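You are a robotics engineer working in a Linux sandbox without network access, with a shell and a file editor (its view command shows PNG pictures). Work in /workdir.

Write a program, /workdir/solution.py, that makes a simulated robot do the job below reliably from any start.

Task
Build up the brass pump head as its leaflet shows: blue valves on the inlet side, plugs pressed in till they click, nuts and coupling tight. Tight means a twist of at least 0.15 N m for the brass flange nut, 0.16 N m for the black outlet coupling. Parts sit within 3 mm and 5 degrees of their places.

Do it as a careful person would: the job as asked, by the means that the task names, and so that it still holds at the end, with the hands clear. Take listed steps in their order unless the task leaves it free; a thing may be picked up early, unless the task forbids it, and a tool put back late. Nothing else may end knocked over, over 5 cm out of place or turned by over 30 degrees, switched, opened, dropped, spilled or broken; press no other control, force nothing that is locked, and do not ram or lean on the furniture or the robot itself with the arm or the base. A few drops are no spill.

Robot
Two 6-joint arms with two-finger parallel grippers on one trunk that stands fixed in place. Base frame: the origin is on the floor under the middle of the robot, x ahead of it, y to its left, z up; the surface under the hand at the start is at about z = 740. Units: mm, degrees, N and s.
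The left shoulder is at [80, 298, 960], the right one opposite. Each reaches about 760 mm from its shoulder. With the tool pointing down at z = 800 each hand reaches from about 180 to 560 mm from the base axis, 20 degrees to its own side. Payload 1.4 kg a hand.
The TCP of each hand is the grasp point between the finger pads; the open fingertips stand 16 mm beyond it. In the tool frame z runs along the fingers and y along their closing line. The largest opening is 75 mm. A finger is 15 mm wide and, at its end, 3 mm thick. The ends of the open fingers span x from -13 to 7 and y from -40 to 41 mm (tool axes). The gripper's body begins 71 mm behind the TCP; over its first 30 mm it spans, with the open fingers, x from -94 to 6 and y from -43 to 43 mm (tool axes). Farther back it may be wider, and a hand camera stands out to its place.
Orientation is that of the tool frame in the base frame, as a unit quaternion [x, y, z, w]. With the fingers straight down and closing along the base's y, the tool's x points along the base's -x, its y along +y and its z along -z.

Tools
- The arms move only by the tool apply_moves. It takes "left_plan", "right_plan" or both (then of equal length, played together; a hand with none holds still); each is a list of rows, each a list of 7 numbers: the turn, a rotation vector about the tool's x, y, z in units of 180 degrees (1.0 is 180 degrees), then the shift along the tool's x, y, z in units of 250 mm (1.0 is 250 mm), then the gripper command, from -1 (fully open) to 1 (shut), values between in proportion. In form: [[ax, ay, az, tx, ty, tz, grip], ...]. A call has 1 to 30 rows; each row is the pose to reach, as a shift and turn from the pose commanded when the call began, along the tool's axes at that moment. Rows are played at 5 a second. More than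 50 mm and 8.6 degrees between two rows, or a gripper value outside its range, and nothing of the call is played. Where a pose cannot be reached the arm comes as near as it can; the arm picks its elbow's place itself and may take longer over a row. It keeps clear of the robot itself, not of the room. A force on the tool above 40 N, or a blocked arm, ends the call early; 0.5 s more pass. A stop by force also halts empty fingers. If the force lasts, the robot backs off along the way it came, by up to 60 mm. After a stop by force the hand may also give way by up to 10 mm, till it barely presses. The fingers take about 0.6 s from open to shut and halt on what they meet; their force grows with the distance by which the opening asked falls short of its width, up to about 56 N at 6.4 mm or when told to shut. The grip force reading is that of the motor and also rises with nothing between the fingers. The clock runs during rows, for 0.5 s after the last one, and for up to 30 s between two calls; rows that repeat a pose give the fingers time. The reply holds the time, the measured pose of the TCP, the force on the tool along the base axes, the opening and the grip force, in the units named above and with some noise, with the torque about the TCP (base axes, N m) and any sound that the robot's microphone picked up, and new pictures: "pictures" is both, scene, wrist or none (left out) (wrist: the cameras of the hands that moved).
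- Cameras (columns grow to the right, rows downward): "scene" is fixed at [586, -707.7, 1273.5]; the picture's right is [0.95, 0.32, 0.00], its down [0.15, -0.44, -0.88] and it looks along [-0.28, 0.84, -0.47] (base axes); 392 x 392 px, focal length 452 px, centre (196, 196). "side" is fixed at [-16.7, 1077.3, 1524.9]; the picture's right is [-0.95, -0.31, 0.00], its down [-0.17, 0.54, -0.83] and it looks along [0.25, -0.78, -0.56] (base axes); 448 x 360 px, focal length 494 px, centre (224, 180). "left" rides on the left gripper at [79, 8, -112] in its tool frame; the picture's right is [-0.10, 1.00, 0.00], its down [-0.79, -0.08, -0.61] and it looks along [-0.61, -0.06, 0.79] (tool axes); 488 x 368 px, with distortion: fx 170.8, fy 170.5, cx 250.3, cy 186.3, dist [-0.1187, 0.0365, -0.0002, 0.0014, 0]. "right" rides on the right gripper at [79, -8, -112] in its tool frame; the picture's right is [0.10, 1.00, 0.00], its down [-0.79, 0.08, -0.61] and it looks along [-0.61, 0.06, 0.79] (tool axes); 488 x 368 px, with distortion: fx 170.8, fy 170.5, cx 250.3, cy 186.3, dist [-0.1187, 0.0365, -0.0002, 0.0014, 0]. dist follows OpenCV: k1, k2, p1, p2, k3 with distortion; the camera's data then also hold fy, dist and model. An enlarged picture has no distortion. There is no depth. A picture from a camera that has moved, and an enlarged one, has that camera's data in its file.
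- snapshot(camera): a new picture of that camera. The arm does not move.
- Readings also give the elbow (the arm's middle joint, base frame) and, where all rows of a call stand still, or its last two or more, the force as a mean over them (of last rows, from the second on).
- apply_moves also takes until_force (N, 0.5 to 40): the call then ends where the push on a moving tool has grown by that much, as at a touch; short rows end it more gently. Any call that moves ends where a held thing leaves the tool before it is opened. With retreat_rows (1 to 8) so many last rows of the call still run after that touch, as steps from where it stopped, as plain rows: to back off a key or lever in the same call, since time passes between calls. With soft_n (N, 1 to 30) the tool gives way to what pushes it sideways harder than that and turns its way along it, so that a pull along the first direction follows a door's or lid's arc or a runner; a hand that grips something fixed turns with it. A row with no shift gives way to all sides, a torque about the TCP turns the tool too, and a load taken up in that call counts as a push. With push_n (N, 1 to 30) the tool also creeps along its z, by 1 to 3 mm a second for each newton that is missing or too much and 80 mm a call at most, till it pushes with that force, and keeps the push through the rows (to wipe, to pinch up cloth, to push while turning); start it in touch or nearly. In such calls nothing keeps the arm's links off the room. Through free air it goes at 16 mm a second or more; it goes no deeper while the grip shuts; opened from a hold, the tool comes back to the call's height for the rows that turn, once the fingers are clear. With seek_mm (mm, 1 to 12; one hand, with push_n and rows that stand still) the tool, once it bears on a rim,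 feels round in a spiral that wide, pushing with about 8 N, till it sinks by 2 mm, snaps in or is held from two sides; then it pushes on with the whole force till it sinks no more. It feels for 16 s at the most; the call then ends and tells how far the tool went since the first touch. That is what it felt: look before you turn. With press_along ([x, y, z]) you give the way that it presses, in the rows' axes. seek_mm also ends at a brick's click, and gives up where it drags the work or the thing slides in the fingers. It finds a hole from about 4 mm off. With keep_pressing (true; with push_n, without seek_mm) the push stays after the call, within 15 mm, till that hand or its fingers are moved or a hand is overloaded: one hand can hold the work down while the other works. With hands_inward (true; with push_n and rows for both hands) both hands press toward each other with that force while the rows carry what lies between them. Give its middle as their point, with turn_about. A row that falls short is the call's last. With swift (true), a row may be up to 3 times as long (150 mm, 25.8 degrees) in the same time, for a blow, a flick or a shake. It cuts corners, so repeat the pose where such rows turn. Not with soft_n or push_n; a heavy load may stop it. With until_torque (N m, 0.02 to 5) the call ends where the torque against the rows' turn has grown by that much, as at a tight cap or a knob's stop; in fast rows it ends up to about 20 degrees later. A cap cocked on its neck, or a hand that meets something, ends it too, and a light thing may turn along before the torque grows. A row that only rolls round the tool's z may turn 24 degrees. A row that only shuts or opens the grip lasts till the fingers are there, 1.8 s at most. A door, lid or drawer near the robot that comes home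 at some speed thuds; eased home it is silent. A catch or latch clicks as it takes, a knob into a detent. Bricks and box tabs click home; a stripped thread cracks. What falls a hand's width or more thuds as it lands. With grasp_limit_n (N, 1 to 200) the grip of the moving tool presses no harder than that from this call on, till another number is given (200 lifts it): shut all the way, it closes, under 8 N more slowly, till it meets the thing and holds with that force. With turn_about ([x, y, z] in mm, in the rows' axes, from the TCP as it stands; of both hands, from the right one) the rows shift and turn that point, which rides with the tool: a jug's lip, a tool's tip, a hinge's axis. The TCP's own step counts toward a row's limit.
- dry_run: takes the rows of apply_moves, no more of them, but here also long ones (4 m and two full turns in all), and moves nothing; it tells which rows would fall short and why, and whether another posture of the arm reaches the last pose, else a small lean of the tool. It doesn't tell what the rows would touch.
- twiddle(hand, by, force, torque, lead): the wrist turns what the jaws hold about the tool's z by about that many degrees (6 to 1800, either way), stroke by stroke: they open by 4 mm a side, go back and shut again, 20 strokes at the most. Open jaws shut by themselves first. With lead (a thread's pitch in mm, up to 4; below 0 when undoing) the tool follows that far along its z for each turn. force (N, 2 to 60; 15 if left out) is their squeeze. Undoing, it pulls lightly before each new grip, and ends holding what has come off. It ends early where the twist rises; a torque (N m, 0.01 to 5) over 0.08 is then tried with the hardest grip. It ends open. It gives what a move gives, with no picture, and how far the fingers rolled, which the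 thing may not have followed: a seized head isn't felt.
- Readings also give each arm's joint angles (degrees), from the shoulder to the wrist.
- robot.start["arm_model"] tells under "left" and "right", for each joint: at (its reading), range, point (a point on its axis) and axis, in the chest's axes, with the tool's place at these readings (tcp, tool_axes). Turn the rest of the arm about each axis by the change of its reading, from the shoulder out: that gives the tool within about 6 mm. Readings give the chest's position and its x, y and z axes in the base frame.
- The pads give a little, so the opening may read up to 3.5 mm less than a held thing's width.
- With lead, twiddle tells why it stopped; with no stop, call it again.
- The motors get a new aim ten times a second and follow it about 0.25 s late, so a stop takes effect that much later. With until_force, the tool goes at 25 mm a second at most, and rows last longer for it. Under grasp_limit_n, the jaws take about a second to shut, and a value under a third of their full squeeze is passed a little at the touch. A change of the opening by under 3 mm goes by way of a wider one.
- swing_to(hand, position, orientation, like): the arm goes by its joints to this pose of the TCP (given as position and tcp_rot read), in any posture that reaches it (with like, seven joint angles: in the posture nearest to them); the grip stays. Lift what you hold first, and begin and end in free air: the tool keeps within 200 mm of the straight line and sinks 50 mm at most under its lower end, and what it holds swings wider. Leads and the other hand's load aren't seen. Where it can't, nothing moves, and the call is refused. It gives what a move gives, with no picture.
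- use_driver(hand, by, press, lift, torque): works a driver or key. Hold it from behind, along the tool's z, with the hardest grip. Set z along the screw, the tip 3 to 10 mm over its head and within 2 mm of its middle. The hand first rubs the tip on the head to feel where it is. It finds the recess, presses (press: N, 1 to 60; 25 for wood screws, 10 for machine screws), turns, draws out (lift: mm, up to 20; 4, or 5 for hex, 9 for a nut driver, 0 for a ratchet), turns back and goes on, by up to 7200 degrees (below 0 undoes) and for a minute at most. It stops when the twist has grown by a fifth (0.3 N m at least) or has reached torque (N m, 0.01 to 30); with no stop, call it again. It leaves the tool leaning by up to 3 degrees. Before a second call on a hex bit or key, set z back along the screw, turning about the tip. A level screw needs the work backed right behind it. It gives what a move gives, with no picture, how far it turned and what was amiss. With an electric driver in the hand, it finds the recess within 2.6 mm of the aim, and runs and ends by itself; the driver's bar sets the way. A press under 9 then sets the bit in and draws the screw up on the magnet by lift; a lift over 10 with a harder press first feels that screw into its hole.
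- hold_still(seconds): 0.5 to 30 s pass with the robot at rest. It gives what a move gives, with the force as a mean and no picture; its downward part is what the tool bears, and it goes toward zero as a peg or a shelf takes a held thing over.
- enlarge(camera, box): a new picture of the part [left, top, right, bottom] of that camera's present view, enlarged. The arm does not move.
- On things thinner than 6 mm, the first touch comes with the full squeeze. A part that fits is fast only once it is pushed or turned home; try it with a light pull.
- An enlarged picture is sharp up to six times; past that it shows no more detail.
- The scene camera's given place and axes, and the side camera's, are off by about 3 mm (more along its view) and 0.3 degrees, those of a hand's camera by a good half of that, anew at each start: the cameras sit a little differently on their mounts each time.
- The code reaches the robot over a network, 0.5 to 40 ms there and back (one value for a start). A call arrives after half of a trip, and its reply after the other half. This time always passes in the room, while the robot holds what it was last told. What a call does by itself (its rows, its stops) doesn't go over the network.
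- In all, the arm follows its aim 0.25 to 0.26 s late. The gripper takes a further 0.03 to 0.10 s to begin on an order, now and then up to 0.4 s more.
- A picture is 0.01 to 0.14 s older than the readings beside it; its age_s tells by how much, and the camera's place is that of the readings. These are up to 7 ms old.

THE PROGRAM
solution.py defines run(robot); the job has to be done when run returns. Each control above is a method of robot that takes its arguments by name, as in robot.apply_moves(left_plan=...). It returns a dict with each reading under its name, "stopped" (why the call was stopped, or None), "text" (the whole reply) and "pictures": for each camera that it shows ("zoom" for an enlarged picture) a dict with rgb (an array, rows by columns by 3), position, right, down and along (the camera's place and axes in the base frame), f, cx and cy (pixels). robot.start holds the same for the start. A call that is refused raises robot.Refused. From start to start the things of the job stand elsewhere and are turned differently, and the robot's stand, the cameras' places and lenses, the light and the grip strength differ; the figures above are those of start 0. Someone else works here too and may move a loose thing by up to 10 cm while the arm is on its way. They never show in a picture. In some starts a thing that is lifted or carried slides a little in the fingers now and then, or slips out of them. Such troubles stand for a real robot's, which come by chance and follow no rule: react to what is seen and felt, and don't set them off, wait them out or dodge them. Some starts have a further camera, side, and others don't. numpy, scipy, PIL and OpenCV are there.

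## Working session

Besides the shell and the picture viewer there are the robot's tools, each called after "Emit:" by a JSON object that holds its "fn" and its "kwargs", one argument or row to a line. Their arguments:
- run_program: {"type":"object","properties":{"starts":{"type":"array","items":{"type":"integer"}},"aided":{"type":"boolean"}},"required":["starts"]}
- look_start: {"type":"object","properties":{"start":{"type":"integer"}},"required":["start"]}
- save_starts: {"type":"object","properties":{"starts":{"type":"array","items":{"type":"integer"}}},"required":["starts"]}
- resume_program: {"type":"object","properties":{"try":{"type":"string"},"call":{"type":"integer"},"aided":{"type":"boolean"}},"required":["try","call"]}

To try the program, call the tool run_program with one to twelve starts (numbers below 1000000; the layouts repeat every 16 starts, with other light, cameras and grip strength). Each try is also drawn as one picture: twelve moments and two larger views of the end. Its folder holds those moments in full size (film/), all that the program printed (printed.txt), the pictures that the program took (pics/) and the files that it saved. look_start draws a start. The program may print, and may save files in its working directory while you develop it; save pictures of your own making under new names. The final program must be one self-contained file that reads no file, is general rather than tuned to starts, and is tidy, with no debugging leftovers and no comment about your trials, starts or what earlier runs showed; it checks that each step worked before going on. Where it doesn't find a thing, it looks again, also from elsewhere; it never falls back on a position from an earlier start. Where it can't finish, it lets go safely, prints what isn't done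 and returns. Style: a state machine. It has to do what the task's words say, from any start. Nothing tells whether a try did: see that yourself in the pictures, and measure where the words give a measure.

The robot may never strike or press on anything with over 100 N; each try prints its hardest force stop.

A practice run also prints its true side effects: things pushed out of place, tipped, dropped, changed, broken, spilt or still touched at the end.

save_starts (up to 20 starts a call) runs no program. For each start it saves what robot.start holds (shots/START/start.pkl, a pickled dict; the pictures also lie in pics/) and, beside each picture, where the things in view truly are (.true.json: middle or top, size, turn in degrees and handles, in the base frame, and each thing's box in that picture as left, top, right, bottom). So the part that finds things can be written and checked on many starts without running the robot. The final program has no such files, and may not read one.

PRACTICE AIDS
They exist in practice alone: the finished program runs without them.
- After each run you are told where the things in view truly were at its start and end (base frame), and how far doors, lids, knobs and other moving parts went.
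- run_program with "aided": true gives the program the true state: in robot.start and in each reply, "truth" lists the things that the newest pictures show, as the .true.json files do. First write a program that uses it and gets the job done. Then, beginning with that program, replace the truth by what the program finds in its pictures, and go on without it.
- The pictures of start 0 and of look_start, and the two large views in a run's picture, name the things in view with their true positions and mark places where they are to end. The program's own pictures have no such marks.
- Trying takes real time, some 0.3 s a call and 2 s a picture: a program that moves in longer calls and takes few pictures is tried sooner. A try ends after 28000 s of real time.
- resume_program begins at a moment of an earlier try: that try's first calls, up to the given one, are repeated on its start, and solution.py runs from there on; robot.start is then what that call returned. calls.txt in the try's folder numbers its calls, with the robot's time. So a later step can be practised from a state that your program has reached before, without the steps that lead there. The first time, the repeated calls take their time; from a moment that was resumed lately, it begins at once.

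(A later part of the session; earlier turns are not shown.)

View /workdir/runs/035_start191/film.png

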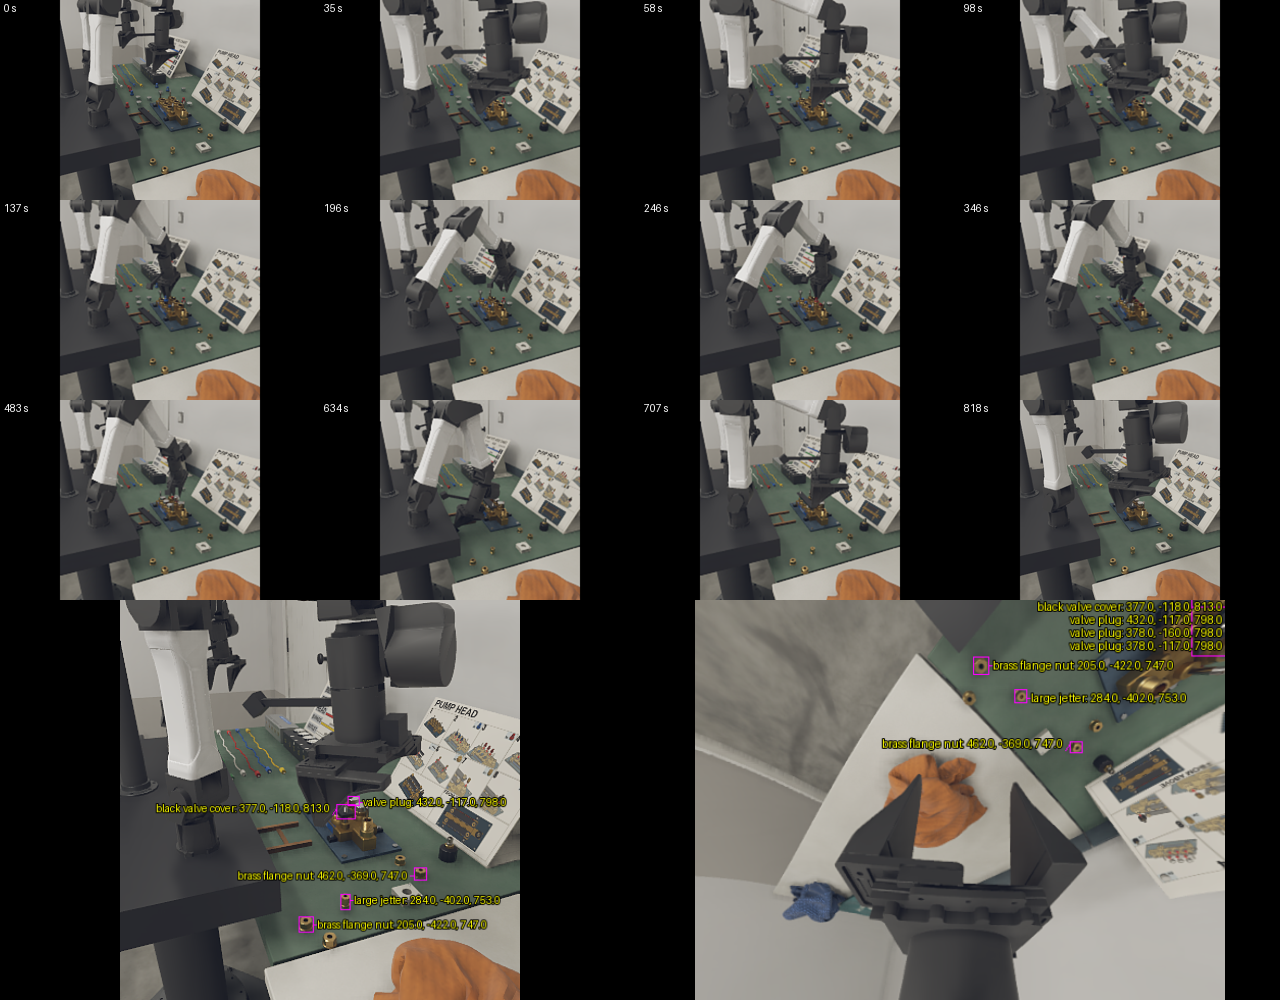

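```bash
cd /workdir && ./py tools/raw.py 035_start191 396,406,411,426,431,443,222,243,263,275,334,380 0 c191 4 390; sed -n '/^def plan_drag/,/^def plan_rake/p' src/h_plan.py; sed -n '/^def plan_rake/,/^def [a-z_]*(/p' src/h_plan.py; sed -n '263,276p' runs/035_start191/calls.txt;  sed -n '396,443p' runs/035_start191/calls.txt | tr '\n' ';'
```

```text
233 233
def plan_drag(bench, arms, part):
    """How a fingertip in one of its holes can drag a cover to where it can be taken; or None."""
    share, plans = np.linspace(0, 1, 13), []
    for end, ahead, aside in zip(*combinations((-1, 1), (70, 120, 170), (-75, -40, 0, 40, 75))):
        axis, hole = unit(end * part.pose.R[:, 1] * (X + Y)), part.pose @ (0, end * STUD_Y, 8)
        track = np.outer(share, ahead * axis) + np.outer(share ** 3, aside * np.cross(Z, axis))
        swept = trail(hole + track, axis)
        tight = (bench.room(swept, part) - 16).clip(-20, 0)
        before, after = np.maximum(STAND_FRONT + 58 - swept[[0, -1], 4, 0], 0)
        cost = ahead / 100 - tight.mean() * 4 - tight[-1].sum() / 3 + after / 3 + 20 * (after > before)
        for arm, heading in zip(*combinations(arms, np.array([-90, -30, 0, 30, 90]) * DEG)) if cost < 45 else ():
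            tool = Pose(hole) @ tool_turn(heading, -22 * DEG) @ Pose(-HEEL)
            reach = rate(bench, arm, tool.shifted(track), 0, (0, HOVER), part, way_off(tool)).max()
            plans.append(Plan(arm, part, tool, 0, cost + reach / 2 + heading ** 2, track))
    return cheapest(plans)


def plan_rake(bench, arms, part):
def plan_rake(bench, arms, part):
    """How the fingers, laid aslant over a part that is too far off, can rake it nearer; or None."""
    top, plans = np.r_[part.middle[:2], (part.pose @ part.kind.shape.corners)[:, 2].max()], []
    swing, slant, roll, beyond = combinations(np.arange(-36, 37, 6) * DEG, np.arange(48, 73, 4) * DEG,
                                              np.outer((-1, 1), (50, 58, 66, 74, 82, 100)).ravel() * DEG, (-3, 1, 5, 9))
    corner = Pose(np.c_[7 * np.sign(np.cos(roll)), -3 * np.sign(roll), TIP + 0 * roll])
    for arm in arms:
        outward = math.atan2(*(top - arm.chain.foot)[1::-1])
        tools = (Pose(top + np.outer(beyond, spin(Z, outward) @ X))
                 @ tool_turn(outward + swing, slant) @ spin(Z, roll) @ corner.inv)
        own_cost = rate(bench, arm, tools, 0, (0, HOVER), part, way_off(tools)) + 2 * abs(swing) - 3 * beyond
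        best = np.argsort(own_cost)[:60]
        for askew, length in zip(*combinations(np.array([-30, -15, 0, 15, 30]) * DEG, (25, 50, 75))):
            way, along = spin(Z, outward + askew) @ -X, np.linspace(0, length, 7)
            tight = (bench.room(top + np.outer(along, way), part) - part.kind.widest / 2 - 8).clip(-20, 0)
            level, slipped = (rate(bench, arm, tools[best].shifted(-drop * Z), 0, along[::2], part, way)
                              for drop in (0, 8))
            taking = rate(bench, arm, grips(part)[0], part.kind.widest + 9, (length - 14, length), part, way).min()
            cost = (own_cost[best] + level + np.minimum(slipped, 12) + min(taking, 12)
                    + 4 * abs(askew) - length / 10 - tight.sum())
            plans.append(Plan(arm, part, tools[best[cost.argmin()]], 0, cost.min(), np.outer(along, way)))
    return cheapest(plans)


@dataclass
class Strokes:
    """How a part is screwed on: with this lean, from the first heading clockwise to the last."""
    arm: Arm
    kind: Kind
    lean: float
    first: float
    last: float
    cost: float

    def heading(self, tool):
        middle = (self.first + self.last) / 2
        return middle + wrap(math.atan2(-tool.R[0, 1], tool.R[1, 1]) - middle)

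    def start(self, part):
        """The heading near the first at which the pads meet the part's flats."""
        return self.first + 8 * DEG - (self.first + 8 * DEG - part.yaw) % (2 * math.pi / self.kind.sides)

    def tool(self, part, heading):
        return upright_grip(self.kind, heading, self.lean).shifted(part.p + 1.1 * Z)


def plan_strokes(bench, arms, kind, place):
263 376.1 s enlarge
264 378.4 s apply_moves
265 380.1 s apply_moves
266 383.7 s apply_moves
267 384.9 s apply_moves
268 386.1 s apply_moves
269 387.3 s apply_moves
270 388.4 s apply_moves
271 389.6 s apply_moves
272 390.7 s apply_moves
273 392.0 s apply_moves
274 393.5 s apply_moves
275 393.6 s enlarge
276 398.9 s apply_moves
396 593.5 s enlarge;397 595.4 s apply_moves;398 600.7 s apply_moves;399 604.3 s apply_moves;400 605.0 s apply_moves;401 606.3 s apply_moves;402 608.3 s apply_moves;403 613.5 s apply_moves;404 613.5 s enlarge;405 614.0 s enlarge;406 614.1 s enlarge;407 619.4 s apply_moves;408 619.4 s enlarge;409 619.9 s enlarge;410 620.0 s enlarge;411 621.3 s enlarge;412 624.7 s apply_moves;413 629.3 s apply_moves;414 632.2 s apply_moves;415 634.0 s apply_moves;416 635.8 s apply_moves;417 637.5 s apply_moves;418 639.3 s apply_moves;419 641.0 s apply_moves;420 642.8 s apply_moves;421 648.1 s apply_moves;422 650.5 s apply_moves;423 653.5 s apply_moves;424 653.6 s enlarge;425 654.0 s enlarge;426 654.2 s enlarge;427 660.7 s apply_moves;428 660.7 s enlarge;429 661.3 s enlarge;430 661.4 s enlarge;431 662.8 s enlarge;432 667.1 s apply_moves;433 671.6 s apply_moves;434 674.6 s apply_moves;435 676.4 s apply_moves;436 678.1 s apply_moves;437 679.9 s apply_moves;438 685.2 s apply_moves;439 687.4 s apply_moves;440 690.4 s apply_moves;441 690.4 s enlarge;442 691.0 s enlarge;443 691.1 s enlarge;
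```

View /workdir/view/c191.png

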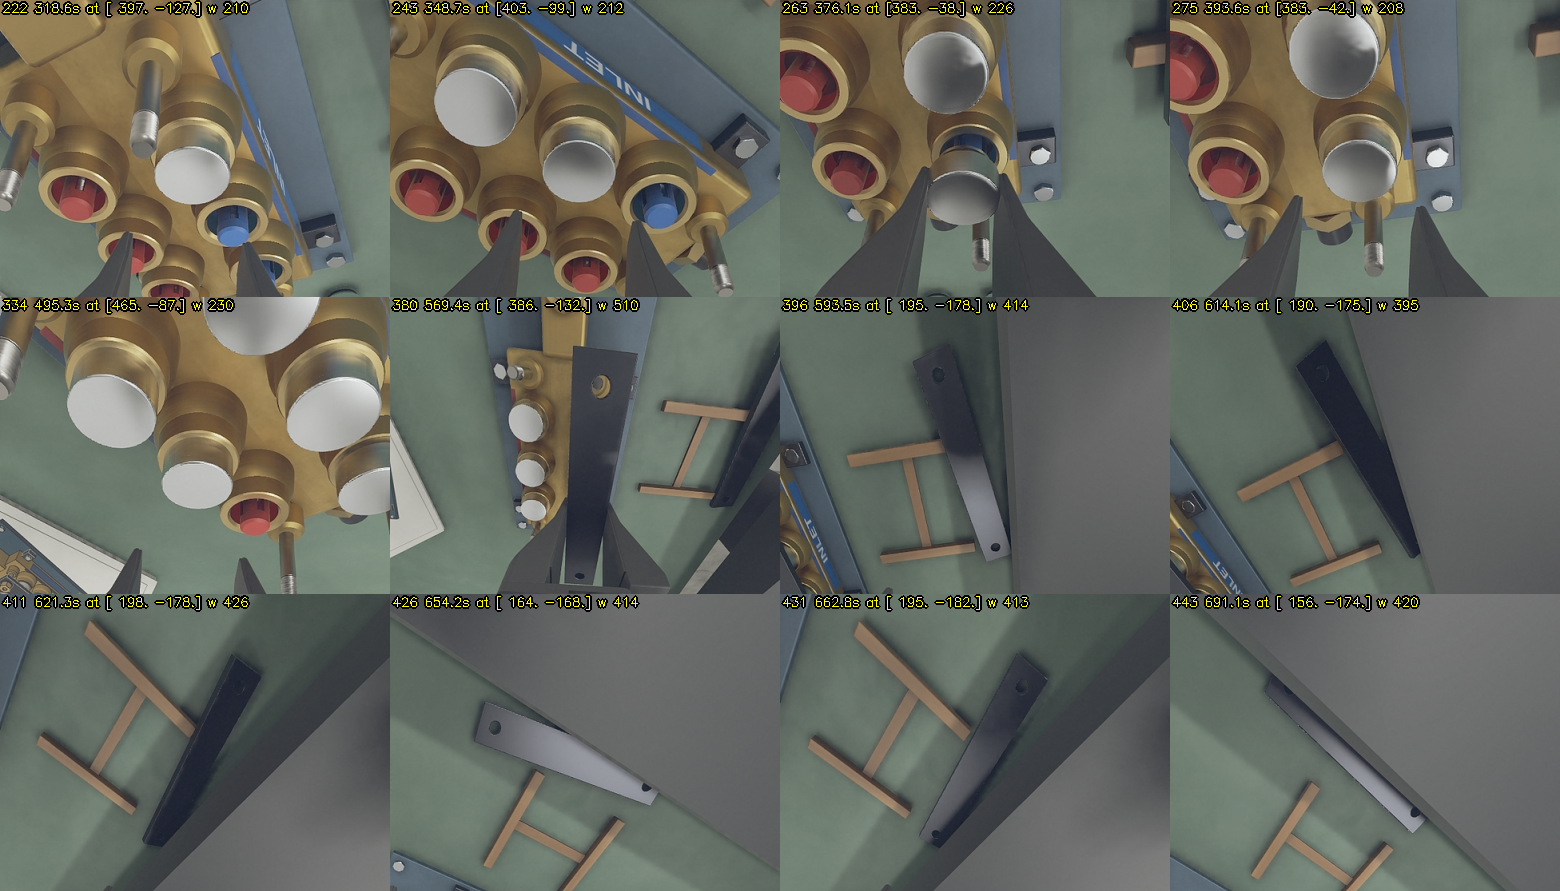

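```bash
cd /workdir && cat src/e_room.py; sed -n '1,/^def plan_drag/p' src/h_plan.py; cat /tmp/q1.py; ./py /tmp/q1.py 035_start191 396 443 right
```

```text
# ----------------------------------------------------------------------------------------------
# The robot's own body: its stand as a shape, and an arm as a cloud of balls (x, y, z, radius)
# ----------------------------------------------------------------------------------------------

STAND_FRONT = 163.0
STAND = Shape([box(BLACK, -65, STAND_FRONT, -436, 436, 804, 857), Round(BLACK, 857, 1500, 45)]
              + [Round(BLACK, 857, 1020, 65, at=(60, y)) for y in (-300, 300)])


def ball_row(a, b, count, radius):
    return np.c_[np.linspace(a, b, count), np.full(count, radius)]


FINGER_BALLS = np.concatenate([
    ball_row((7 - r, r, z), (back + r, r, z), count, r)
    for z, back, r, count in ((14.5, -8, 1.5, 4), (10.5, -12, 1.8, 5), (6, -17, 2.3, 5), (1, -22, 2.7, 5),
                              (-5, -28, 3.2, 6), (-12, -35, 4, 6), (-21, -45, 5.2, 6), (-32, -58, 7, 6),
                              (-45, -74, 9.5, 6), (-62, -96, 11, 6))])
HAND_BALLS = np.concatenate(
    [ball_row((-8, y, -85), (-80, y, -85), 4, 15) for y in (-29, 0, 29)]
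    + [ball_row((-44, 0, -115), (-44, 0, -180), 3, 34), ball_row((0, 0, -122), (66, 0, -126), 5, 10),
       ball_row((88, -6, -126), (88, 6, -126), 2, 15)])
NO_LOAD = np.zeros((0, 4))


def hand_balls(width):
    return np.concatenate([(FINGER_BALLS + [0, width / 2, 0, 0]) * [1, side, 1, 1] for side in (-1, 1)] + [HAND_BALLS])


def arm_balls(arm, q, width, load=NO_LOAD):
    """Centres for each of a stack of postures, and radii; load has more balls in the tool's frame."""
    hand = np.r_[hand_balls(width), load]
    _, axes, points = arm.chain.frames(q)
    links = np.concatenate([np.linspace(points[:, ELBOW], points[:, PITCH], 6, axis=1),
                            (points[:, SIDE] - 52 * axes[:, SIDE])[:, None]], 1)
    return np.concatenate([arm.calibration.pose(q) @ hand[:, :3], links], 1), np.r_[hand[:, 3], [42] * 7]


def allowed(arm, q, width):
    """Which postures the robot lets its hand take so near the stand; it goes by its readings."""
    hand = hand_balls(width)
    return STAND.gaps(arm.chain.pose(q) @ hand[:, :3], hand[:, 3] * np.where(hand[:, 3] < 12, 1.55, 1)).min(1) > 3.5
# ----------------------------------------------------------------------------------------------
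# Planning: poses of the tool are tried by the hundred, and rated for reach and room
# ----------------------------------------------------------------------------------------------

PAD = Pose((0, 0, TIP - 5))    # the point between the fingertips that is put on a part
HOVER = 45.0
LEANS = np.array([-36, -24, -12, 0, 10, 20, 30, 40, 50]) * DEG
FLATTEST = 54 * DEG    # the lean at which the hand's camera just clears the mat
HEEL = np.array([-7, 0, TIP])    # the back corner of the fingertips
ARCHES = [size * DEG * np.array(arch) for size in (0, 3, 6, 10, 15, 20, 27, 35)
          for arch in ((0, -1, 0, 1, 0, 0), (0, -0.6, -0.8, 1.1, 0, 0), (0, 0.2, -1.5, 0.8, 0, 0))][2:]


def tool_turn(heading, lean, side=0.0):
    """The fingers point down, but for a lean towards the heading and one across it."""
    return spin(Z, heading) @ spin(X, side + 0 * lean) @ spin(Y, math.pi - lean)


def dip(lean):
    """How far the fingertips reach below the pad's point."""
    return 7 * abs(np.sin(lean)) + 5 * np.cos(lean)


def upright_grip(kind, heading, lean):
    """The tool's pose on an upright part, counted from the middle of its base."""
    return Pose(np.multiply.outer(kind.tip + dip(lean), Z)) @ tool_turn(heading, lean) @ PAD.inv


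def grips(part):
    """Poses in which the tool can take a part, with a cost for each."""
    kind = part.kind
    if kind is COVERS:
        heading, lean, side, along = combinations(part.heading + np.array([-90, 90]) * DEG, LEANS[1:-1],
                                                  np.array([0, -7, 7, -14, 14, -20, 20]) * DEG, (0, -22, 22))
        turned, pads = tool_turn(heading, lean, side), part.pose @ (kind.shape.middle + np.outer(along, Y))
        closing = turned.R[:, :, 1]
        askew = np.arcsin(abs(closing @ part.pose.up))
        sunk = np.minimum(pads[:, 2] - MAT_Z - 0.8 - dip(lean) - 25 * abs(np.sin(side)), 5)
        bite = dip(lean) + 4 + sunk - 15 * np.sin(askew)
        cost = 3 * lean ** 2 + 8 * askew + abs(along) / 15 + np.maximum(7 - bite, 0)
        tools = Pose(pads - sunk[:, None] * (Z - closing * closing[:, 2:])) @ turned @ PAD.inv
        return tools, np.where((bite > 2.5) & (askew < 24 * DEG), cost, np.inf)
    sides = 2 if part.lying else kind.sides
    heading, lean = combinations(part.heading * (sides != ROUND) + np.arange(sides) * 2 * math.pi / sides,
                                 np.r_[LEANS, FLATTEST])
    if part.lying:
        point = part.pose @ (Z * min(kind.tip + 7, kind.shape.height - 4))
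        height = np.maximum(point[2], MAT_Z + 2 + dip(lean))
    else:
        point, tip = part.middle, kind.tip if part.upright else max(3, kind.shape.height - 17)
        height = point[2] - kind.shape.middle[2] + dip(lean) + tip
    tools = Pose(point * (X + Y) + np.outer(height, Z)) @ tool_turn(heading, lean) @ PAD.inv
    return tools, abs(lean) + 4 * (lean == FLATTEST)


def slides(kind, held):
    """Where a part may have got to between the fingers: guesses, each with its covariance."""
    if kind is not COVERS:
        by_nipple = [held @ Pose((kind.tip + 10 - kind.shape.height) * Z)] * (kind is COUPLINGS)
        return [(guess, spread_about(guess, PAD, [3, 0.6, 3], [0.7, 6, 0.7])) for guess in [held] + by_nipple]
    pivot = Pose(held @ kind.shape.middle, held.R)
    guesses = [pivot @ spin(axis, angle * DEG) @ pivot.inv @ held
               for axis, angle in ((X, 0), (X, -12), (X, 12), (Y, -24), (Y, 24))]
    return [(guess, spread_about(guess, pivot, [0.8, 4, 4], [4, 4, 1.2])) for guess in guesses]


def way_off(tools):
    """How fingers leave what is between them: along their pads, upwards, and outwards near the stand."""
    way = Z + np.multiply.outer(np.clip((STAND_FRONT + 50 - tools.p[..., 0]) / 55, 0, 1), X)
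    return way - tools.R[..., 1] * (way * tools.R[..., 1]).sum(-1, keepdims=True)


def posture_cost(q):
    """Grows towards the ends of the joints' ranges, and above all as the arm comes straight."""
    cost = (2 * np.exp(-slack(q).clip(0) / (6 * DEG)) + 3 * np.exp((35 * DEG - q[..., ELBOW]) / (12 * DEG))
            + q[..., SIDE] ** 2)
    return np.where((slack(q) > 2.5 * DEG) & (q[..., ELBOW] > 33 * DEG), cost, np.inf)


def rate(bench, arm, tools, opening, rises, but=None, way=Z):
    """The cost of each pose in a stack, also when it is raised along way; inf where it can't be had."""
    q = np.array([arm.calibration.joints(tools.shifted(rise * way)) for rise in rises])
    cost = posture_cost(q).max(0)
    for level in q:
        k = np.flatnonzero(np.isfinite(cost))
        if len(k):
            centres, radii = arm_balls(arm, level[k], opening)
            known, clutter, mat = bench.gaps(centres, radii, but)
            clutter += 12 * (but is not None and but.kind is COVERS)    # its rack may be touched
            nearest = np.minimum(np.minimum(known, clutter).clip(-5), np.where(radii > 4, mat, FAR).clip(0))
            cost[k] += (np.sqrt(radii) * np.exp(-nearest / (2 + radii / 8))).sum(1) / 3
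            cost[k[(np.minimum(known, mat) < 0.3 + radii / 8).any(1) | ~allowed(arm, level[k], opening)]] = np.inf
    return cost


def best_landing(bench, arm, kind, tools, rise, extra=0.0):
    """Of these poses for letting go of a part, the best and its cost."""
    cost = rate(bench, arm, tools, kind.width + 10, (0, rise / 2, rise)) + extra
    cost += 0.2 * abs(arm.calibration.joints(tools)[:, ROLL]) + 0.5 * (math.pi - tools.tilt)
    return tools[cost.argmin()], cost.min()


def best_seating(bench, arm, kind, held, place):
    """The tool's best pose with a held part at its seat, and the cost."""
    sides = 2 if kind is COVERS else ROUND
    tools = bench.seat(kind, place) @ spin(Z, np.arange(sides) * 2 * math.pi / sides) @ held.inv
    deepest = kind.seat - 1.5 if kind is PLUGS else kind.entered
    tool, cost = best_landing(bench, arm, kind, tools.shifted((deepest - kind.seat) * Z), kind.rim - deepest + 35)
    return tool.shifted((kind.seat - deepest) * Z), cost


def best_set_down(bench, arm, kind, held):
    """The tool's best pose for standing a held part on the mat, or else for laying it there, and the cost."""
    spots = bench.free_spots(kind.widest / 2 + 28)
    if not len(spots):
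        return None, math.inf
    handy = abs(norm((spots - arm.chain.foot)[:, :2], axis=1) - 360) + 0.4 * norm(spots - bench.head.p, axis=1)
    spot, heading, tilt, off = combinations(np.argsort(handy)[:40 if kind is COVERS else 12:2],
                                            np.arange(0, 360, 30) * DEG,
                                            np.array([0] if kind is COVERS else [0, -90, 90]) * DEG,
                                            [0] if kind is COVERS else np.linspace(-0.44, 0.44, 5))
    turned = tool_turn(heading, math.atan2(-held.up[0], -held.up[2]) + tilt + off * kind.toppling)
    fingertips = np.concatenate(gripper_pieces(kind.width)[:2]) + 2 * Z
    lowest = (turned @ np.r_[held @ kind.shape.corners, fingertips])[..., 2].min(1)
    tools = turned.shifted(spots[spot] - (turned @ held @ kind.shape.middle) * (X + Y) - np.outer(lowest, Z))
    top_outwards = ((turned @ held).up * unit(spots[spot] - arm.chain.foot)).sum(1)
    roomy = bench.room(tools @ kind.load(held)[:, :3]).min(1) > kind.widest / 2 + 10
    return best_landing(bench, arm, kind, tools, HOVER,
                        np.where(roomy, 7 * abs(off) + (tilt != 0) * (40 + 3 * top_outwards), np.inf))


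@dataclass
class Plan:
    arm: Arm
    part: Part
    tool: Pose
    opening: float
    cost: float
    track: np.ndarray = None    # where a dragged part is led, counted from where it is met

    @property
    def hover(self):
        return self.tool.shifted(HOVER * way_off(self.tool))


def plan_pick(bench, arms, part, onward, spurned):
    """The best way to take a part, or None.

    onward(arm, held) is the cost of what follows; poses like the spurned ones are avoided.
    """
    opening, plans = max(part.kind.width, part.kind.widest - 4) + 13, []
    tools, own_cost = grips(part)
    for tool in spurned:
        own_cost = own_cost + 5 * (norm(tools.twist_to(tool) * np.repeat([1, 1 / DEG], 3), axis=1) < 18)
    for arm in arms:
        cost = own_cost + rate(bench, arm, tools, opening, (0, 15, HOVER), part, way_off(tools))
        cost += 0.5 * np.sqrt(abs(arm.calibration.joints(tools.shifted(HOVER * Z)) - arm.q).max(1))
        tried = set()
        for k in np.argsort(cost)[:np.isfinite(cost).sum()]:
            held = tools[k].inv @ part.pose
            hold = tuple(np.round(held.up, 1))
            if hold not in tried and len(tried) < 50 and all(cost[k] + 2 < plan.cost for plan in plans):
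                tried.add(hold)
                plans.append(Plan(arm, part, tools[k], opening, cost[k] + onward(arm, held)))
    return cheapest(plans)


def cheapest(plans):
    return min((plan for plan in plans if math.isfinite(plan.cost)), key=lambda plan: plan.cost, default=None)


def trail(track, axis):
    """Points along a cover, for each point of a track along which it is dragged by one hole."""
    tail, points = track[0] - 112 * axis, []
    for hole in track:
        axis = unit(hole - tail)
        tail = hole - 112 * axis
        points.append(hole - np.outer(np.linspace(0, 2 * STUD_Y, 9), axis))
    return np.array(points)


def plan_drag(bench, arms, part):
from dev import *
d='runs/'+sys.argv[1]; calls=[l.split() for l in open(d+'/calls.txt') if l[0].isdigit()]
E=[c for c in calls if c[3]=='enlarge']; fs=sorted(glob.glob(d+'/pics/*zoom.png'),key=lambda f:int(os.path.basename(f).split('_')[0]))
st,LOG,FITS,FF=getrun('030_start120'); j=Job(Fake(st)); a=j.arms[int(sys.argv[4])]
for c,f in zip(E,fs):
    if int(sys.argv[2])<=int(c[0])<=int(sys.argv[3]):
        J=json.load(open(f[:-3]+'json')); J=J.get('camera',J) if isinstance(J.get('camera'),dict) else J
        T=camera_pose(J)@a.mount.inv
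        print(c[0],c[1],T.p.round(1),(T@PAD.p).round(1),np.degrees(a.chain.joints(T)).round(1),T.R[:,2].round(3))Traceback (most recent call last):
  File "/tmp/q1.py", line 4, in <module>
    st,LOG,FITS,FF=getrun('030_start120'); j=Job(Fake(st)); a=j.arms[int(sys.argv[4])]
                                                                     ~~~^^^^^^^^^^^^^
ValueError: invalid literal for int() with base 10: 'right'
```

```bash
cd /workdir && cat src/g_bench.py; ls exp tools; cat tools/build.py
```

```text
# ----------------------------------------------------------------------------------------------
# The bench: the head as built so far, the loose parts, and a map of where the mat is clear
# ----------------------------------------------------------------------------------------------

CELL = 2.0
LIKELY = 0.56    # the score from which a part is believed in


def level_grid(xs, ys, z):
    return np.stack(np.meshgrid(xs, ys, z), -1)[:, :, 0]


GRID = level_grid(np.arange(-400, 400, CELL), np.arange(-500, 500, CELL), 0.0)


def morph(mask, operation, radius):
    disc = cv2.getStructuringElement(cv2.MORPH_ELLIPSE, (2 * round(radius / CELL) + 1,) * 2)
    return cv2.morphologyEx(mask.astype(np.uint8), operation, disc) > 0


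def signed_distance(mask):
    outside, inside = (cv2.distanceTransform(m.astype(np.uint8), cv2.DIST_L2, 5) for m in (~mask, mask))
    return CELL * np.clip(outside - inside, -500, 500)


def find_head(robot, camera):
    """The head's pose from the brass that a camera sees; None if it doesn't show there."""
    lens = robot.snapshot(camera=camera)["pictures"][camera]
    tint = mat_hue(hues(lens["rgb"]))
    view = View(robot.enlarge(camera=camera, box=[0, 0, *lens["rgb"].shape[1::-1]])["pictures"]["zoom"], tint)
    cells = level_grid(np.arange(200, 800, 4.0), np.arange(-500, 500, 4.0), MAT_Z + 40)
    row, column, shown = view.index(view.pixels(view.pose.inv @ cells))
    brass = cv2.GaussianBlur(view.stuff[row, column, BRASS] * shown, (0, 0), 12, borderType=cv2.BORDER_CONSTANT)
    for _ in range(3):
        peak = cells.reshape(-1, 3)[brass.argmax()]
        brass[norm(cells - peak, axis=2) < 120] = 0
        frame = picture_box(lens, camera_pose(lens).inv @ ball(peak, 190))
        if frame is None:
            continue
        view = View(robot.enlarge(camera=camera, box=frame)["pictures"]["zoom"], tint)
        guesses = (Pose(peak - 40 * Z) @ spin(Z, yaw * DEG) for yaw in range(0, 360, 40))
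        fit = max((fit_shape(view, HEAD, *view.expect(guess, spread([20, 20, 0.1], [0.05, 0.05, 15])))
                   for guess in guesses), key=lambda f: f.support)
        if fit.support > 0.62:
            head = view.pose @ fit.pose
            return Pose([*head.p[:2], MAT_Z]) @ spin(Z, head.yaw)
    return None


class Bench:
    def __init__(self, head):
        self.head, self.built, self.parts, self.failed_grips = head, HEAD, [], []
        self.clear = (head @ GRID)[..., 0] < STAND_FRONT + 20
        self.bare = np.zeros_like(self.clear)
        self.to_low = self.to_tall = signed_distance(self.bare)

    def seat(self, kind, place):
        return self.head @ Pose([*place, kind.seat])

    def build_up(self, fitted):
        added = [solid.moved(np.r_[place, kind.seat]) for kind, place in fitted for solid in kind.shape.solids]
        self.built = Shape(HEAD.solids + added)

    def things(self, but=None):
        return [(STAND, Pose()), (self.built, self.head)] + [(p.kind.shape, p.pose) for p in self.parts if p is not but]

    def sight(self, arm, view):
        """Calibrates the arm on the head as its picture shows it; tells whether that worked."""
        if view is None:
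            return False
        fit = fit_shape(view, self.built, *view.expect(self.head, spread(0.05, 0.02)))
        if fit.support < 0.52 or fit.count < 150:
            return False
        arm.learn(view, fit, self.head)
        return True

    def gauge(self, arm, part):
        """Calibrates the arm on a loose part, which rests on the mat even if it has been moved."""
        arm.settle()
        view, doubt = self.close_view(arm, part.middle, 45), part.doubt(8, 15)
        fit = view and fit_shape(view, part.kind.shape, *view.expect(part.pose, doubt))
        note("  gauge", fit and fit.support, fit and (view.pose @ fit.pose).p - part.pose.p)
        if fit and fit.support > 0.6:
            arm.learn(view, fit, part.pose, doubt)
            note("  gauged", (view.pose @ fit.pose).p - part.pose.p)

    def close_view(self, arm, point, radius):
        """An enlarged picture round a point, without what the robot's own stand hides."""
        view = arm.look(ball(point, radius), 60)
        if view is not None:
            ahead = [(x, point[1] + y, 857) for x in (STAND_FRONT - 60, STAND_FRONT) for y in range(-200, 201, 20)]
            ahead = view.pose.inv @ np.array(ahead)
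            ahead = ahead[unit(ahead)[:, 2] > 0.2]
            if len(ahead) > 2:
                view.hide(ahead, 0.0)
        return view

    def inspect(self, arm, point, heading, kinds, expected=False):
        """Looks closely at a point and notes the part that lies there, if any."""
        view = self.close_view(arm, point, 115 if COVERS in kinds else 42)
        part = view and identify(view, point, heading, kinds)
        if not part or part.score < LIKELY - 0.1 * (expected and norm(part.middle - point) < 8):
            return None
        self.parts = [other for other in self.parts if norm(other.middle - part.middle) > 16] + [part]
        return part

    def _covered(self, view, things):
        """The cells that these things hide in a picture."""
        mask, eye = np.zeros(GRID.shape[:2], np.uint8), self.head.inv @ view.pose.p
        for shape, pose in things:
            for solid in shape.solids:
                corners = self.head.inv @ pose @ solid.corners
                if corners[:, 2].max() < eye[2] - 10:
                    cells = (eye + (corners - eye) * eye[2] / (eye[2] - corners[:, 2:]) - GRID[0, 0]) / CELL
                    cv2.fillConvexPoly(mask, cv2.convexHull(np.rint(cells[:, :2]).astype(np.int32)), 1)
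        return morph(mask, cv2.MORPH_DILATE, 4)

    def _gone(self, view, part):
        pose = view.pose.inv @ part.pose
        points, stuff = probes(part.kind.shape, pose, 200)
        row, column, shown = view.index(view.pixels(pose @ points[(stuff != MAT) & (stuff != ANY)]))
        return (view.stuff[row, column, MAT] * shown).sum() > 0.6 * len(shown)

    def scan(self, arm, centre, radius):
        """Brings the parts and the map up to date round a point."""
        view = self.close_view(arm, centre, radius)
        if view is None:
            return
        self.parts = [p for p in self.parts if norm(p.middle - centre) > radius or not self._gone(view, p)]
        cells = self.head @ GRID
        row, column, shown = view.index(view.pixels(view.pose.inv @ cells))
        stuff = view.stuff[row, column]
        mat = shown & (stuff[..., MAT] > 0.5)
        odd = shown & ~mat & ~self._covered(view, self.things())
        odd &= ~morph(morph(odd, cv2.MORPH_ERODE, 35), cv2.MORPH_DILATE, 39) & (stuff[..., WOOD] < 0.5)
        count, labels = cv2.connectedComponents(morph(odd, cv2.MORPH_OPEN, 4).astype(np.uint8))
        for blob in (labels == k for k in range(1, count)):
            middle, size, angle = cv2.minAreaRect(cells[blob][:, :2].astype(np.float32))
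            point = view.on_level(view.pixels(view.pose.inv @ np.r_[middle, MAT_Z]), MAT_Z + 11)
            look = stuff[blob].mean(0)
            kinds = [k for k in KINDS if (k is COVERS) == (max(size) > 110) and look[list(k.stuffs)].sum() > 0.15]
            if kinds and blob.sum() > 24 and norm(point - centre) < radius:
                self.inspect(arm, point, (angle + 90 * (size[0] > size[1])) * DEG, kinds)
        self.clear &= ~morph(shown & (stuff[..., WOOD] > 0.5), cv2.MORPH_OPEN, 2)
        self.clear |= mat | self._covered(view, self.things()[1:])
        self.bare |= mat
        self._chart()

    def _chart(self):
        """Whatever isn't clear is taken for low clutter, or for a tall, sloping thing where it is wide."""
        tall = morph(morph(~self.clear, cv2.MORPH_OPEN, 35), cv2.MORPH_DILATE, 16) & ~self.clear
        self.to_tall = signed_distance(morph(tall, cv2.MORPH_CLOSE, 25))
        self.to_low = signed_distance(morph(~self.clear, cv2.MORPH_OPEN, 2))

    def clutter(self, points):
        """How far the low and the tall clutter are from points, seen from above."""
        at = np.rint((self.head.inv @ points - GRID[0, 0])[..., 1::-1] / CELL).astype(int)
        at = tuple(np.moveaxis(np.clip(at, 0, np.array(GRID.shape[:2]) - 1), -1, 0))
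        return self.to_low[at], self.to_tall[at]

    def gaps(self, centres, radii, but=None):
        """How far each ball of a stack of clouds is from known things, from clutter and from the mat."""
        known = np.min([shape.gaps(pose.inv @ centres, radii) for shape, pose in self.things(but)], 0)
        height = centres[..., 2] - MAT_Z
        low, tall = self.clutter(centres)
        clutter = np.minimum(np.maximum(low, height - 14), np.maximum(0.85 * tall + 0.53 * height, height - 170))
        return known, np.minimum(clutter - radii, FAR), height - radii

    def room(self, points, but=None):
        """How far points are from anything on the mat, seen from above."""
        low, tall = self.clutter(points)
        level = (points * (X + Y) + (MAT_Z + 8) * Z).reshape(-1, 1, 3)
        known = np.min([shape.gaps(pose.inv @ level, np.array([FAR])) for shape, pose in self.things(but)[1:]], 0) + FAR
        return np.minimum(np.minimum(low, tall - 30), known.reshape(low.shape))

    def free_spots(self, radius):
        """Points of the mat with nothing within this radius."""
        bare = morph(morph(self.bare, cv2.MORPH_CLOSE, 4), cv2.MORPH_ERODE, radius)
        spots = self.head @ GRID[::12, ::12][bare[::12, ::12]]
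        return spots[(self.room(spots) > radius) & (spots[:, 0] > STAND_FRONT + 80)]
exp:
D2.pkl
D8.pkl
base.py
heads.pkl
kin.py
mov.py
x0.py
x1.py
x10.py
x11.py
x12.py
x13.py
x14.py
x2.py
x3.py
x4.py
x5.py
x6.py
x7.py
x8.py
x9.py

tools:
ba.py
build.py
covtest.py
d8.py
dev.py
ends.py
hook.py
idtest.py
io_.py
mont.py
nuts.py
parts.py
pick.py
raw.py
show.py
sub.py
"""python3 tools/build.py [final] [exp/foo.py] [RUN:CALL to resume from a snapshot]  -> solution.py   (final strips note()/peek() statements)"""
import sys,glob,pickle,zlib,base64,ast
args=sys.argv[1:]; final='final' in args
files=sorted(glob.glob('/workdir/src/[a-z]_*.py'))+[a for a in args if a.endswith('.py')]
text='\n\n\n'.join(open(f).read().strip('\n') for f in files)+'\n'
if final:
    drop=set()
    for n in ast.walk(ast.parse(text)):
        if isinstance(n,ast.Expr) and isinstance(n.value,ast.Call) and getattr(n.value.func,'id','') in('note','peek'): drop|=set(range(n.lineno,n.end_lineno+1))
    text=''.join(l for k,l in enumerate(text.splitlines(True),1) if k not in drop)
else:
    res='None'
    for a in args:
        if ':' in a:
            r,c=a.split(':'); st,S=pickle.load(open(glob.glob(f'/workdir/runs/{r}*')[0]+'/snaps.pkl','rb'))
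            res='pickle.loads(zlib.decompress(base64.b64decode(%r)))'%base64.b64encode(zlib.compress(pickle.dumps(dict(S[int(c)],start=st))))
    text+='\n\n'+open('/workdir/tools/hook.py').read()+'RESUME='+res+'\n'
open('/workdir/solution.py','w').write(text); compile(text,'solution.py','exec'); print('built',args,text.count('\n'))
```

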